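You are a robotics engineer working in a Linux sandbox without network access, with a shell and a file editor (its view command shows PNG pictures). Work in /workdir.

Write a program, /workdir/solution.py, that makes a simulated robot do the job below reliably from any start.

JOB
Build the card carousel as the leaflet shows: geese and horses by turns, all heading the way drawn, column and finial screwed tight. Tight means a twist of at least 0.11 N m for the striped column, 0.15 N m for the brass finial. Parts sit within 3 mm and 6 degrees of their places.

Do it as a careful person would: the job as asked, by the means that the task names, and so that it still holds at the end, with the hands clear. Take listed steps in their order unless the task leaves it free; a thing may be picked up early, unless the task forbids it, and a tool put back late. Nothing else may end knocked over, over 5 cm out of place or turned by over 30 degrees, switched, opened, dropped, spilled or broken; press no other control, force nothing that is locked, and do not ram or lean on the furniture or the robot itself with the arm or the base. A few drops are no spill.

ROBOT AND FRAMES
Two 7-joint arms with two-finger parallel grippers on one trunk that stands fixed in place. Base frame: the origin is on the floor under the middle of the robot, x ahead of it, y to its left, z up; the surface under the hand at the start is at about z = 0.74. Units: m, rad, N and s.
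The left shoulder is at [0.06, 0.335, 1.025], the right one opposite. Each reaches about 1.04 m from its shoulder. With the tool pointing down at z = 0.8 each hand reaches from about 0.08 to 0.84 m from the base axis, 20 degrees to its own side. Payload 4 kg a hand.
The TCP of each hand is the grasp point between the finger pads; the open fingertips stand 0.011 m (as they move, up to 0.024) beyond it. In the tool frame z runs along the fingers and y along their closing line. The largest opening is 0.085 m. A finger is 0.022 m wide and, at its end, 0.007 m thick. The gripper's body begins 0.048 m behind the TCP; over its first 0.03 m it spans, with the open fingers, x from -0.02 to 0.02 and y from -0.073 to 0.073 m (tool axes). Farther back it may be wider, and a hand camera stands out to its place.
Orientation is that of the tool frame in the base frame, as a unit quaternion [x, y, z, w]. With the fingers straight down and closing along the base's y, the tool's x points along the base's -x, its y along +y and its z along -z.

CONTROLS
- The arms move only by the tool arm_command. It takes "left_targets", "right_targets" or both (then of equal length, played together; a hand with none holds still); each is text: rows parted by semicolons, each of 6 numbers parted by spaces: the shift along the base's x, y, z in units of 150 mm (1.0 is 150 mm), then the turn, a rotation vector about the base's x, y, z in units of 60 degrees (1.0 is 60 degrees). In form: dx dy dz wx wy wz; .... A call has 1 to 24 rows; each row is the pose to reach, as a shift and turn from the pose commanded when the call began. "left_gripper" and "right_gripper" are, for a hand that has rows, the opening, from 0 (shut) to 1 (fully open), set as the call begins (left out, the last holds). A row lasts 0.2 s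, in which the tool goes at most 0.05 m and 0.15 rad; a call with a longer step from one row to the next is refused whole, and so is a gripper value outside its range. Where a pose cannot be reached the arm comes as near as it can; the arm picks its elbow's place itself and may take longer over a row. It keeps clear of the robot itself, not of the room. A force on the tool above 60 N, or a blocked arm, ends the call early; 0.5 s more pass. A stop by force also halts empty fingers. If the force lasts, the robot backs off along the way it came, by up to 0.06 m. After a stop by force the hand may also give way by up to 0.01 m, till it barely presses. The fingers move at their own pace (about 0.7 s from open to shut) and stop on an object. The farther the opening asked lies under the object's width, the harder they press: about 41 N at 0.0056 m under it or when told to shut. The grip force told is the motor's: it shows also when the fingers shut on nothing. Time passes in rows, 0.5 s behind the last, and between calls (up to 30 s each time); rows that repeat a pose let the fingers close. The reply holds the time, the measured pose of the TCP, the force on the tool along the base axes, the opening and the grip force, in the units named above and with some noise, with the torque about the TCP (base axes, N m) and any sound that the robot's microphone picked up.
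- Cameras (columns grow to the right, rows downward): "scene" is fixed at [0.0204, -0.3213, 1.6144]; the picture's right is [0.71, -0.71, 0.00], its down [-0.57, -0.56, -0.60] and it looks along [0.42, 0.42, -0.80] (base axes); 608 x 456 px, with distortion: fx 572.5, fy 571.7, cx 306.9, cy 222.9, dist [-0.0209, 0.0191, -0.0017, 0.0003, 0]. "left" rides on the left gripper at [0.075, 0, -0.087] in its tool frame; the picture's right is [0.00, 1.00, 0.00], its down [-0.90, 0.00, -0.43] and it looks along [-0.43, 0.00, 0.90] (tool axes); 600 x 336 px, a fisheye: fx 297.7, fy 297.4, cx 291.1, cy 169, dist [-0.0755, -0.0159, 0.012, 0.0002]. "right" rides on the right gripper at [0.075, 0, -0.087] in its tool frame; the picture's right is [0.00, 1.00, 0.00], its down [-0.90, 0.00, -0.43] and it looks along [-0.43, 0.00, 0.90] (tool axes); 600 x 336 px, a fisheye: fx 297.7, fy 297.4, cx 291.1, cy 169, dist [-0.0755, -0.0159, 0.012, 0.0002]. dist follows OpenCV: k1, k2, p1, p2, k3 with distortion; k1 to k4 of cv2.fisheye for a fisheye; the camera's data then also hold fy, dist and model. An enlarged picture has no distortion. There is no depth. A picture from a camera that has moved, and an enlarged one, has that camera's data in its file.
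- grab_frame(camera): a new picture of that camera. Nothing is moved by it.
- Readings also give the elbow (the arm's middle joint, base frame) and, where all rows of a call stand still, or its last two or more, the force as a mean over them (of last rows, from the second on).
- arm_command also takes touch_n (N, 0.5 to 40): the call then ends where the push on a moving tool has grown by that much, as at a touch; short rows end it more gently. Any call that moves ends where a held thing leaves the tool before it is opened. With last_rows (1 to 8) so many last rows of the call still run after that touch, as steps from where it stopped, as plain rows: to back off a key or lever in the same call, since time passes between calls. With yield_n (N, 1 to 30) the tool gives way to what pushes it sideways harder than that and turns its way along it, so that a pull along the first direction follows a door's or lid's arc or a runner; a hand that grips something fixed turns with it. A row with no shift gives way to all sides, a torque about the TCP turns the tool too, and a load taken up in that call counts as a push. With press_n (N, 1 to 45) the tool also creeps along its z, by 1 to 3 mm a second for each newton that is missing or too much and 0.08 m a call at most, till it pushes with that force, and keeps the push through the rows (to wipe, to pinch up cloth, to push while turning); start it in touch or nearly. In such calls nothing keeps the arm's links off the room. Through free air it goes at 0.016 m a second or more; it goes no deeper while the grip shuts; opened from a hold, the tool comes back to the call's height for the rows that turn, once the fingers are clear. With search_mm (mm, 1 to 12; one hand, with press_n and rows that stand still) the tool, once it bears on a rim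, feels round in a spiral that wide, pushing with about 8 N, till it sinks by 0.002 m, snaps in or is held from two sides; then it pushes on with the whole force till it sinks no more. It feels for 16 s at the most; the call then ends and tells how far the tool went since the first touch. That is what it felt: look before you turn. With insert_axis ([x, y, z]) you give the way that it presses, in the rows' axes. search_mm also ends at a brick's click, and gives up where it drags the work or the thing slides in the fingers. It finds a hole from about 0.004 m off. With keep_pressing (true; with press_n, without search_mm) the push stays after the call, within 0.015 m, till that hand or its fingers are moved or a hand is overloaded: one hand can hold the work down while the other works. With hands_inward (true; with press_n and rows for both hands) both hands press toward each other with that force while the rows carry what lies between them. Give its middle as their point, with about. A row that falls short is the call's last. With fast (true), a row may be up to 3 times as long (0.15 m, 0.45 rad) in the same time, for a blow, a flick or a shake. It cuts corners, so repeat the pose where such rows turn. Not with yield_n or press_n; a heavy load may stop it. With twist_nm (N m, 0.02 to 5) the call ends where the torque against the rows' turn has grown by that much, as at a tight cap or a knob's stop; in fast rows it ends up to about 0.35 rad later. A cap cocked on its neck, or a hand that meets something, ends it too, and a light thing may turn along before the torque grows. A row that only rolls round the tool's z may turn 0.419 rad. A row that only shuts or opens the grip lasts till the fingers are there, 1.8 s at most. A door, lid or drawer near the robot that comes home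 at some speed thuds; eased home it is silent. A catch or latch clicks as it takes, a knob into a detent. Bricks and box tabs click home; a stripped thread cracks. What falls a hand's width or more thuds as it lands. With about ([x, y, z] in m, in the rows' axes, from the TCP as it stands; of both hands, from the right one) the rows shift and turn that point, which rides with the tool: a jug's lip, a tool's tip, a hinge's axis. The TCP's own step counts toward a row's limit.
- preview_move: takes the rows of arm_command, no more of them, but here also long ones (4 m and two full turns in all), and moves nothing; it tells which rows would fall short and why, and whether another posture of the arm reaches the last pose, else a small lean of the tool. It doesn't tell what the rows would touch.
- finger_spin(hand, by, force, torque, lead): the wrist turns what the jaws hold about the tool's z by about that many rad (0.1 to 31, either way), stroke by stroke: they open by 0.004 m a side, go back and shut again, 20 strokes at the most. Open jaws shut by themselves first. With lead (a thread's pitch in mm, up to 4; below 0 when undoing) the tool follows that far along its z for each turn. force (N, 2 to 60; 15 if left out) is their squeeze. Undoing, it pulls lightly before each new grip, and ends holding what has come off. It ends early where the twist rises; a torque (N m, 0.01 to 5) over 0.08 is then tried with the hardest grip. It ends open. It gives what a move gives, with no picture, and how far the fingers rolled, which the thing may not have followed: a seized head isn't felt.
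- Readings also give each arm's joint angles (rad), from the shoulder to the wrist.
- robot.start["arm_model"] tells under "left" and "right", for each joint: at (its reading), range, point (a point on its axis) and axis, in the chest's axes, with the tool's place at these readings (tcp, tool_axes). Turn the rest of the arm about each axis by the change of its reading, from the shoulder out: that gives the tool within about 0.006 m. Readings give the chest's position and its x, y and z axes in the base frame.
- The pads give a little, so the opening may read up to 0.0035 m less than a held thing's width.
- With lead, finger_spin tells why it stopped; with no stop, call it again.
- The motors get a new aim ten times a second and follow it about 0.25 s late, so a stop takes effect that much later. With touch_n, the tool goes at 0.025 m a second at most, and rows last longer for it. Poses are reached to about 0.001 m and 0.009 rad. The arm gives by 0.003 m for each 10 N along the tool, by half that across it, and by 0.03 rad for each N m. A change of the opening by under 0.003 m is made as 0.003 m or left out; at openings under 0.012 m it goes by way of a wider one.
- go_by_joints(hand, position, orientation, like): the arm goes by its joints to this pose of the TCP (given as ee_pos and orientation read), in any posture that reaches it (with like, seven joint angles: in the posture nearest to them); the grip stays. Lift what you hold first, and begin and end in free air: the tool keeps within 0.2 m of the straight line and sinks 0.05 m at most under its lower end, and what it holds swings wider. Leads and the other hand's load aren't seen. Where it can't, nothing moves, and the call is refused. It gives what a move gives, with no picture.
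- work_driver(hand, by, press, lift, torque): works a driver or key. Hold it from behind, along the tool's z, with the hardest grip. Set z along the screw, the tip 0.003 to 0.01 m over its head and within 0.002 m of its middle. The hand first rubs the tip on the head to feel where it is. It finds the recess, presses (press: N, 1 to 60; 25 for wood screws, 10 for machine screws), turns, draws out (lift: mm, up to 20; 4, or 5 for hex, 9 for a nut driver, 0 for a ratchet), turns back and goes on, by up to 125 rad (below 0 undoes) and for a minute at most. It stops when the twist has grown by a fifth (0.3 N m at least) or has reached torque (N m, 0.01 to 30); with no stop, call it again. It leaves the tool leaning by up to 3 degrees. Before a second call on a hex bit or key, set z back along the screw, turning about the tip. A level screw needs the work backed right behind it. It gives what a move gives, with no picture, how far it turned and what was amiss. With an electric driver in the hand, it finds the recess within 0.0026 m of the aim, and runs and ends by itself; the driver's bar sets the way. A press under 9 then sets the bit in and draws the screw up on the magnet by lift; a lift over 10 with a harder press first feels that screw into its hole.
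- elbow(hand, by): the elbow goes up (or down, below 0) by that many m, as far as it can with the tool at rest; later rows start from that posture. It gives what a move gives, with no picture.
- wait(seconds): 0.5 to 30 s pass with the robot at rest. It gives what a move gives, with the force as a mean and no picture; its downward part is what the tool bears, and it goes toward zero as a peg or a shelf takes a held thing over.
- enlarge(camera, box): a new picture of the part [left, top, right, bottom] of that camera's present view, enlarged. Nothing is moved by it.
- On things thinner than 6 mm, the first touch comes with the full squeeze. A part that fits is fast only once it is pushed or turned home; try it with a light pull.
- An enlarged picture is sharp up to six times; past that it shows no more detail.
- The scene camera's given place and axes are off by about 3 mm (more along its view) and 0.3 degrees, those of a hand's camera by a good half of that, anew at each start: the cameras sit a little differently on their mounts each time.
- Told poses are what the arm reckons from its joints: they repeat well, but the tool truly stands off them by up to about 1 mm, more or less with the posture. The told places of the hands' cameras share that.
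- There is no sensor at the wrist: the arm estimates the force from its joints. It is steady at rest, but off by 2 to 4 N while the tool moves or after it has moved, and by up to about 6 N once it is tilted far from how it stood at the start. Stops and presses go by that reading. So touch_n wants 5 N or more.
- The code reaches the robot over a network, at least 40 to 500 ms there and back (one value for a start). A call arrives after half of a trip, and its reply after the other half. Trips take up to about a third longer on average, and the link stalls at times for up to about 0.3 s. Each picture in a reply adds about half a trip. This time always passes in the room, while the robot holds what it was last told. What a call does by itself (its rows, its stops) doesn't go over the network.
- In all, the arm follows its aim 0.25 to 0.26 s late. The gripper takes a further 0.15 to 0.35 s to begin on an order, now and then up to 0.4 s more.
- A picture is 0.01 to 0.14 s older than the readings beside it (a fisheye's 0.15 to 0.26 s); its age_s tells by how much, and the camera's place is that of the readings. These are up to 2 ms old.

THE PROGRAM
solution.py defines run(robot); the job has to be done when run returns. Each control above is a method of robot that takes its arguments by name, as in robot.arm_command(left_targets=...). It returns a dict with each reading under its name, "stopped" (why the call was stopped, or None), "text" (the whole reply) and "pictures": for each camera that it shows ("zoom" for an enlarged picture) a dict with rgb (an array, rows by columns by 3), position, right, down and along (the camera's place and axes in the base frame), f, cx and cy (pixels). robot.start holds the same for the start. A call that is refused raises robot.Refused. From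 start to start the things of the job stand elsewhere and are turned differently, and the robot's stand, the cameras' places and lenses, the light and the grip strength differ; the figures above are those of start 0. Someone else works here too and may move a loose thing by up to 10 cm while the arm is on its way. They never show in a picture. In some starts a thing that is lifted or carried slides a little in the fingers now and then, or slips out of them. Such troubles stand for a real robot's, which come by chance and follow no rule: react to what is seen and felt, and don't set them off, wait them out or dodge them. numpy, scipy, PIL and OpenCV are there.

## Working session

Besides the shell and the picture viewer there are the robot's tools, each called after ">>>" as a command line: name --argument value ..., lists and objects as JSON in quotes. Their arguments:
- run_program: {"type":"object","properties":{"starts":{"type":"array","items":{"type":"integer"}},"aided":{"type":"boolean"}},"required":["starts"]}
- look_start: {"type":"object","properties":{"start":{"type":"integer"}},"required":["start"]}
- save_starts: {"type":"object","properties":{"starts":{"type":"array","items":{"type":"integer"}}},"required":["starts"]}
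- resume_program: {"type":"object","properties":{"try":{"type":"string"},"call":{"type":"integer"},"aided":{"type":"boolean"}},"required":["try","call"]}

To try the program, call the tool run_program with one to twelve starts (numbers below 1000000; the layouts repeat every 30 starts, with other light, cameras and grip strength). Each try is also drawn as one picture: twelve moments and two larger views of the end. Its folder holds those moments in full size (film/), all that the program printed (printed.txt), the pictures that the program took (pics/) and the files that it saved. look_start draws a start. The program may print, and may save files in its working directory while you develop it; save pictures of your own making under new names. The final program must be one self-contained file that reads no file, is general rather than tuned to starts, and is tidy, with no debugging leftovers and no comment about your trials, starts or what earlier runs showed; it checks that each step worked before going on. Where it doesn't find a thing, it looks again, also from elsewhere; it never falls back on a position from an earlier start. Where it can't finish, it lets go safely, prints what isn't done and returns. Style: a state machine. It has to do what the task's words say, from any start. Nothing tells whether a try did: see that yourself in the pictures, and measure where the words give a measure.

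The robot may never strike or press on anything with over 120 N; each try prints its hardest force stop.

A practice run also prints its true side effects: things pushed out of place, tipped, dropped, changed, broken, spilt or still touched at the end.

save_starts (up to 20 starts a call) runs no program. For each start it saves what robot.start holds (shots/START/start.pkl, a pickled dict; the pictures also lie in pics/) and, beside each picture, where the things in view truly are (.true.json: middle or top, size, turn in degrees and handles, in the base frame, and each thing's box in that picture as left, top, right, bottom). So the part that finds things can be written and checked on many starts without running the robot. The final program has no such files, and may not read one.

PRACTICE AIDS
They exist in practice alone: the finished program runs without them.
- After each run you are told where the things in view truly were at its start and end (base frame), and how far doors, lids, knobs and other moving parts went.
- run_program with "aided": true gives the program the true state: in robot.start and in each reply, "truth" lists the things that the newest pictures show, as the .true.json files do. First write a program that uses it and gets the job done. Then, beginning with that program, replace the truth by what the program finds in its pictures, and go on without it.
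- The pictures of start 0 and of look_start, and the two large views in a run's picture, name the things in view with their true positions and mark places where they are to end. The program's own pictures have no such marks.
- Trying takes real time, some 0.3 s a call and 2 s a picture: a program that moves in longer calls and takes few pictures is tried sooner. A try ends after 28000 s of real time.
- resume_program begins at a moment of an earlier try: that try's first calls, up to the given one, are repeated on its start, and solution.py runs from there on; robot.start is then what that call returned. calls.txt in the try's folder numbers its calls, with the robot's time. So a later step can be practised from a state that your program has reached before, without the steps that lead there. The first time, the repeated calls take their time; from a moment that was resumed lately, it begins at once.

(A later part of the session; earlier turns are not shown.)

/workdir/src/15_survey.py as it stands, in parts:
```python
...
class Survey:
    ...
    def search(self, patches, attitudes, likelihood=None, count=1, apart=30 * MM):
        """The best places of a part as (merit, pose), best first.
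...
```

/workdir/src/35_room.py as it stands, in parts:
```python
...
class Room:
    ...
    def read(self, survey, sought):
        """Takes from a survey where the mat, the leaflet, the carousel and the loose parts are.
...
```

>>> run_program --starts '[117,118,119,120,121,122]'

```text
start 117: the program ran to its end; ended at 1594 s after 1007 calls; force stops 0; side effects: none; picture: runs/081_start117/film.png
truly, at the start (base frame, m): carousel base middle [0.507, 0.015, 0.78], turned -89.0 degrees; plastic washer middle [0.341, 0.149, 0.759], turned -89.0 degrees; carousel deck middle [0.318, 0.284, 0.762], turned 19.0 degrees; carousel goose middle [0.483, -0.14, 0.801], turned -89.0 degrees; carousel horse middle [0.484, -0.215, 0.801], turned -89.0 degrees; carousel goose middle [0.565, -0.289, 0.801], turned -89.0 degrees; carousel horse middle [0.563, -0.14, 0.801], turned -89.0 degrees; carousel goose middle [0.564, -0.214, 0.801], turned -89.0 degrees; carousel horse middle [0.485, -0.29, 0.801], turned -89.0 degrees; striped canopy middle [0.576, 0.284, 0.773], turned -6.0 degrees; pennant flag middle [0.374, -0.239, 0.777], turned -89.0 degrees; striped column middle [0.678, 0.054, 0.755], turned -165.0 degrees; brass finial middle [0.399, -0.115, 0.762], turned 125.0 degrees; carousel project board middle [0.452, 0.015, 0.751], turned -89.0 degrees; carousel leaflet middle [0.808, 0.031, 0.873], turned -92.0 degrees
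truly, at the end (base frame, m): carousel base middle [0.508, 0.016, 0.78], turned -106.0 degrees; carousel deck middle [0.507, 0.016, 0.786], turned 16.0 degrees; carousel goose middle [0.471, -0.022, 0.824], turned -43.0 degrees; carousel horse middle [0.457, 0.029, 0.824], turned -104.0 degrees; carousel goose middle [0.493, 0.066, 0.824], turned -164.0 degrees; carousel horse middle [0.543, 0.054, 0.824], turned 136.0 degrees; carousel goose middle [0.558, 0.004, 0.824], turned 78.0 degrees; carousel horse middle [0.522, -0.034, 0.824], turned 17.0 degrees; striped canopy middle [0.508, 0.015, 0.896], turned -158.0 degrees; pennant flag middle [0.508, 0.003, 0.962], turned -88.0 degrees; striped column middle [0.508, 0.016, 0.865], turned 114.0 degrees; brass finial middle [0.508, 0.016, 0.933], turned -28.0 degrees; tree layer middle [0.576, -0.565, 0.799], turned -90.0 degrees; battery light bar middle [0.529, -0.565, 0.757], turned -90.0 degrees; scalloped mount middle [0.624, -0.565, 0.799], turned -90.0 degrees; grass layer middle [0.675, -0.565, 0.799], turned -90.0 degrees
The carousel is built.

start 118: the program ran to its end; ended at 1660 s after 1020 calls; force stops 0; side effects: none; picture: runs/081_start118/film.png
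truly, at the start (base frame, m): carousel base middle [0.545, 0.009, 0.78], turned -90.0 degrees; plastic washer middle [0.38, 0.144, 0.759], turned -90.0 degrees; carousel deck middle [0.373, 0.3, 0.762], turned -10.0 degrees; carousel goose middle [0.52, -0.146, 0.801], turned -90.0 degrees; carousel horse middle [0.52, -0.221, 0.801], turned -90.0 degrees; carousel goose middle [0.6, -0.296, 0.801], turned -90.0 degrees; carousel horse middle [0.6, -0.146, 0.801], turned -90.0 degrees; carousel goose middle [0.6, -0.221, 0.801], turned -90.0 degrees; carousel horse middle [0.52, -0.296, 0.801], turned -90.0 degrees; striped canopy middle [0.572, 0.274, 0.773], turned -90.0 degrees; pennant flag middle [0.41, -0.244, 0.777], turned -90.0 degrees; striped column middle [0.74, 0.135, 0.755], turned 176.0 degrees; brass finial middle [0.404, -0.027, 0.762], turned 147.0 degrees; carousel project board middle [0.49, 0.009, 0.751], turned -90.0 degrees
truly, at the end (base frame, m): carousel base middle [0.549, 0.012, 0.78], turned -140.0 degrees; carousel deck middle [0.549, 0.012, 0.786], turned -48.0 degrees; carousel goose middle [0.5, 0.028, 0.824], turned -108.0 degrees; carousel horse middle [0.596, -0.002, 0.824], turned 72.0 degrees; carousel goose middle [0.56, -0.039, 0.824], turned 12.0 degrees; carousel horse middle [0.511, -0.023, 0.824], turned -48.0 degrees; carousel goose middle [0.59, 0.049, 0.824], turned 132.0 degrees; carousel horse middle [0.538, 0.063, 0.824], turned -168.0 degrees; striped canopy middle [0.548, 0.012, 0.896], turned 147.0 degrees; pennant flag middle [0.549, -0.001, 0.962], turned -91.0 degrees; striped column middle [0.549, 0.012, 0.865], turned -153.0 degrees; brass finial middle [0.549, 0.012, 0.933], turned 30.0 degrees;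 tree layer middle [0.626, -0.565, 0.799], turned -90.0 degrees; battery light bar middle [0.579, -0.565, 0.757], turned -90.0 degrees; scalloped mount middle [0.674, -0.565, 0.799], turned -90.0 degrees; grass layer middle [0.725, -0.565, 0.799], turned -90.0 degrees
PICK: the deck is not where it was seen
The carousel is built.

start 119: the program ran to its end; ended at 1749 s after 1020 calls; force stops 0; side effects: none; picture: runs/081_start119/film.png
truly, at the start (base frame, m): carousel base middle [0.447, -0.073, 0.78], turned -88.0 degrees; plastic washer middle [0.277, 0.056, 0.759], turned -88.0 degrees; carousel deck middle [0.303, 0.177, 0.762], turned -88.0 degrees; carousel goose middle [0.427, -0.229, 0.801], turned -88.0 degrees; carousel horse middle [0.429, -0.304, 0.801], turned -88.0 degrees; carousel goose middle [0.512, -0.376, 0.801], turned -88.0 degrees; carousel horse middle [0.507, -0.226, 0.801], turned -88.0 degrees; carousel goose middle [0.509, -0.301, 0.801], turned -88.0 degrees; carousel horse middle [0.432, -0.379, 0.801], turned -88.0 degrees; striped canopy middle [0.477, 0.182, 0.773], turned 91.0 degrees; pennant flag middle [0.32, -0.33, 0.777], turned -88.0 degrees; striped column middle [0.482, 0.063, 0.814], turned -88.0 degrees; brass finial middle [0.365, -0.23, 0.762], turned 119.0 degrees; carousel project board middle [0.392, -0.075, 0.751], turned -88.0 degrees; carousel leaflet middle [0.719, -0.168, 0.873], turned -86.0 degrees
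truly, at the end (base frame, m): carousel base middle [0.448, -0.072, 0.78], turned -89.0 degrees; carousel deck middle [0.448, -0.071, 0.786], turned -122.0 degrees; carousel goose middle [0.402, -0.096, 0.824], turned -62.0 degrees; carousel horse middle [0.401, -0.043, 0.824], turned -122.0 degrees; carousel goose middle [0.492, -0.099, 0.824], turned 59.0 degrees; carousel horse middle [0.494, -0.046, 0.824], turned 118.0 degrees; carousel goose middle [0.449, -0.016, 0.824], turned 178.0 degrees; carousel horse middle [0.447, -0.123, 0.824], turned -2.0 degrees; striped canopy middle [0.449, -0.071, 0.896], turned 101.0 degrees; pennant flag middle [0.449, -0.085, 0.962], turned -88.0 degrees; striped column middle [0.448, -0.072, 0.865], turned -162.0 degrees; brass finial middle [0.448, -0.072, 0.933], turned 79.0 degrees; tree layer middle [0.526, -0.665, 0.799], turned -90.0 degrees; battery light bar middle [0.479, -0.665, 0.757], turned -90.0 degrees; scalloped mount middle [0.574, -0.665, 0.799], turned -90.0 degrees; grass layer middle [0.625, -0.665, 0.799], turned -90.0 degrees
MOUNT: the right arm did not get through: stopped in row 6 (right hand): the held thing left the tool; the commanded pose is now the measured one
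The carousel is built.

start 120: the program ran to its end; ended at 1747 s after 1071 calls; force stops 0; side effects: none; picture: runs/081_start120/film.png
truly, at the start (base frame, m): carousel base middle [0.456, 0.061, 0.78], turned -90.0 degrees; plastic washer middle [0.291, 0.197, 0.759], turned -90.0 degrees; carousel deck middle [0.278, 0.331, 0.762], turned 176.0 degrees; carousel goose middle [0.43, -0.093, 0.801], turned -90.0 degrees; carousel horse middle [0.43, -0.169, 0.801], turned -90.0 degrees; carousel goose middle [0.51, -0.244, 0.801], turned -90.0 degrees; carousel horse middle [0.51, -0.094, 0.801], turned -90.0 degrees; carousel goose middle [0.51, -0.169, 0.801], turned -90.0 degrees; carousel horse middle [0.43, -0.244, 0.801], turned -90.0 degrees; striped canopy middle [0.484, 0.326, 0.773], turned -90.0 degrees; pennant flag middle [0.32, -0.191, 0.777], turned -90.0 degrees; striped column middle [0.571, 0.156, 0.764], turned 20.0 degrees; brass finial middle [0.369, -0.093, 0.762], turned 41.0 degrees; carousel leaflet middle [0.725, 0.061, 0.873], turned -90.0 degrees; carousel project board middle [0.401, 0.062, 0.751], turned -90.0 degrees
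truly, at the end (base frame, m): carousel base middle [0.453, 0.065, 0.78], turned -171.0 degrees; carousel deck middle [0.454, 0.066, 0.786], turned 101.0 degrees; carousel goose middle [0.402, 0.056, 0.824], turned -79.0 degrees; carousel horse middle [0.505, 0.075, 0.824], turned 101.0 degrees; carousel goose middle [0.488, 0.026, 0.824], turned 41.0 degrees; carousel horse middle [0.437, 0.016, 0.824], turned -19.0 degrees; carousel goose middle [0.47, 0.115, 0.824], turned 161.0 degrees; carousel horse middle [0.419, 0.105, 0.824], turned -139.0 degrees; striped canopy middle [0.453, 0.065, 0.896], turned -2.0 degrees; pennant flag middle [0.454, 0.052, 0.962], turned -86.0 degrees; striped column middle [0.453, 0.065, 0.865], turned -63.0 degrees; brass finial middle [0.453, 0.065, 0.933], turned -134.0 degrees; tree layer middle [0.526, -0.515, 0.799], turned -90.0 degrees; battery light bar middle [0.479, -0.515, 0.757], turned -90.0 degrees; scalloped mount middle [0.573, -0.515, 0.799], turned -90.0 degrees; light box case middle [0.55, -0.72, 0.802], turned -90.0 degrees
The carousel is built.

start 121: the program ran to its end; ended at 1726 s after 1024 calls; force stops 0; side effects: none; picture: runs/081_start121/film.png
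truly, at the start (base frame, m): carousel base middle [0.547, 0.034, 0.78], turned -92.0 degrees; plastic washer middle [0.386, 0.174, 0.759], turned -92.0 degrees; carousel deck middle [0.394, 0.301, 0.762], turned 109.0 degrees; carousel goose middle [0.517, -0.121, 0.801], turned -92.0 degrees; carousel horse middle [0.514, -0.196, 0.801], turned -92.0 degrees; carousel goose middle [0.592, -0.273, 0.801], turned -92.0 degrees; carousel horse middle [0.597, -0.123, 0.801], turned -92.0 degrees; carousel goose middle [0.594, -0.198, 0.801], turned -92.0 degrees; carousel horse middle [0.512, -0.271, 0.801], turned -92.0 degrees; striped canopy middle [0.582, 0.298, 0.773], turned -92.0 degrees; pennant flag middle [0.404, -0.215, 0.777], turned -92.0 degrees; striped column middle [0.681, 0.137, 0.755], turned -107.0 degrees; brass finial middle [0.386, -0.12, 0.762], turned -114.0 degrees; carousel project board middle [0.492, 0.035, 0.751], turned -92.0 degrees; carousel leaflet middle [0.844, 0.063, 0.873], turned -89.0 degrees
truly, at the end (base frame, m): carousel base middle [0.548, 0.035, 0.78], turned -102.0 degrees; carousel deck middle [0.549, 0.035, 0.786], turned -116.0 degrees; carousel goose middle [0.506, 0.006, 0.824], turned -56.0 degrees; carousel horse middle [0.553, -0.017, 0.824], turned 4.0 degrees; carousel goose middle [0.596, 0.012, 0.824], turned 64.0 degrees; carousel horse middle [0.502, 0.057, 0.824], turned -117.0 degrees; carousel goose middle [0.545, 0.087, 0.824], turned -176.0 degrees; carousel horse middle [0.592, 0.064, 0.824], turned 125.0 degrees; striped canopy middle [0.548, 0.035, 0.896], turned -53.0 degrees; pennant flag middle [0.548, 0.022, 0.962], turned -93.0 degrees; striped column middle [0.548, 0.035, 0.865], turned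 155.0 degrees; brass finial middle [0.548, 0.035, 0.933], turned -30.0 degrees; tree layer middle [0.626, -0.515, 0.799], turned -90.0 degrees; battery light bar middle [0.579, -0.515, 0.757], turned -90.0 degrees; scalloped mount middle [0.673, -0.515, 0.799], turned -90.0 degrees; light box case middle [0.65, -0.72, 0.802], turned -90.0 degrees
The carousel is built.

start 122: the program ran to its end; ended at 1540 s after 1023 calls; force stops 0; side effects: none; picture: runs/081_start122/film.png
truly, at the start (base frame, m): carousel base middle [0.473, -0.121, 0.78], turned -91.0 degrees; plastic washer middle [0.311, 0.017, 0.759], turned -91.0 degrees; carousel deck middle [0.336, 0.166, 0.762], turned -180.0 degrees; carousel goose middle [0.445, -0.276, 0.801], turned -91.0 degrees; carousel horse middle [0.444, -0.351, 0.801], turned -91.0 degrees; carousel goose middle [0.522, -0.427, 0.801], turned -91.0 degrees; carousel horse middle [0.525, -0.278, 0.801], turned -91.0 degrees; carousel goose middle [0.524, -0.352, 0.801], turned -91.0 degrees; carousel horse middle [0.443, -0.426, 0.801], turned -91.0 degrees; striped canopy middle [0.505, 0.143, 0.773], turned -91.0 degrees; pennant flag middle [0.334, -0.372, 0.777], turned -91.0 degrees; striped column middle [0.588, 0.019, 0.764], turned 12.0 degrees; brass finial middle [0.305, -0.3, 0.762], turned -158.0 degrees; tree layer middle [0.526, -0.715, 0.799], turned -90.0 degrees; carousel leaflet middle [0.725, -0.13, 0.873], turned -90.0 degrees; scalloped mount middle [0.574, -0.715, 0.799], turned -90.0 degrees
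truly, at the end (base frame, m): carousel base middle [0.471, -0.12, 0.78], turned 122.0 degrees; carousel deck middle [0.472, -0.121, 0.786], turned 47.0 degrees; carousel goose middle [0.422, -0.136, 0.824], turned -74.0 degrees; carousel horse middle [0.433, -0.086, 0.824], turned -133.0 degrees; carousel goose middle [0.51, -0.156, 0.824], turned 46.0 degrees; carousel horse middle [0.522, -0.105, 0.824], turned 107.0 degrees; carousel goose middle [0.484, -0.07, 0.824], turned 167.0 degrees; carousel horse middle [0.461, -0.172, 0.824], turned -12.0 degrees; striped canopy middle [0.471, -0.121, 0.896], turned -156.0 degrees; pennant flag middle [0.471, -0.133, 0.962], turned -90.0 degrees; striped column middle [0.471, -0.12, 0.865], turned -82.0 degrees; brass finial middle [0.471, -0.12, 0.933], turned 169.0 degrees; tree layer middle [0.526, -0.715, 0.799], turned -90.0 degrees; battery light bar middle [0.479, -0.715, 0.757], turned -90.0 degrees; scalloped mount middle [0.574, -0.715, 0.799], turned -90.0 degrees; grass layer middle [0.625, -0.715, 0.799], turned -90.0 degrees
The carousel is built.
```

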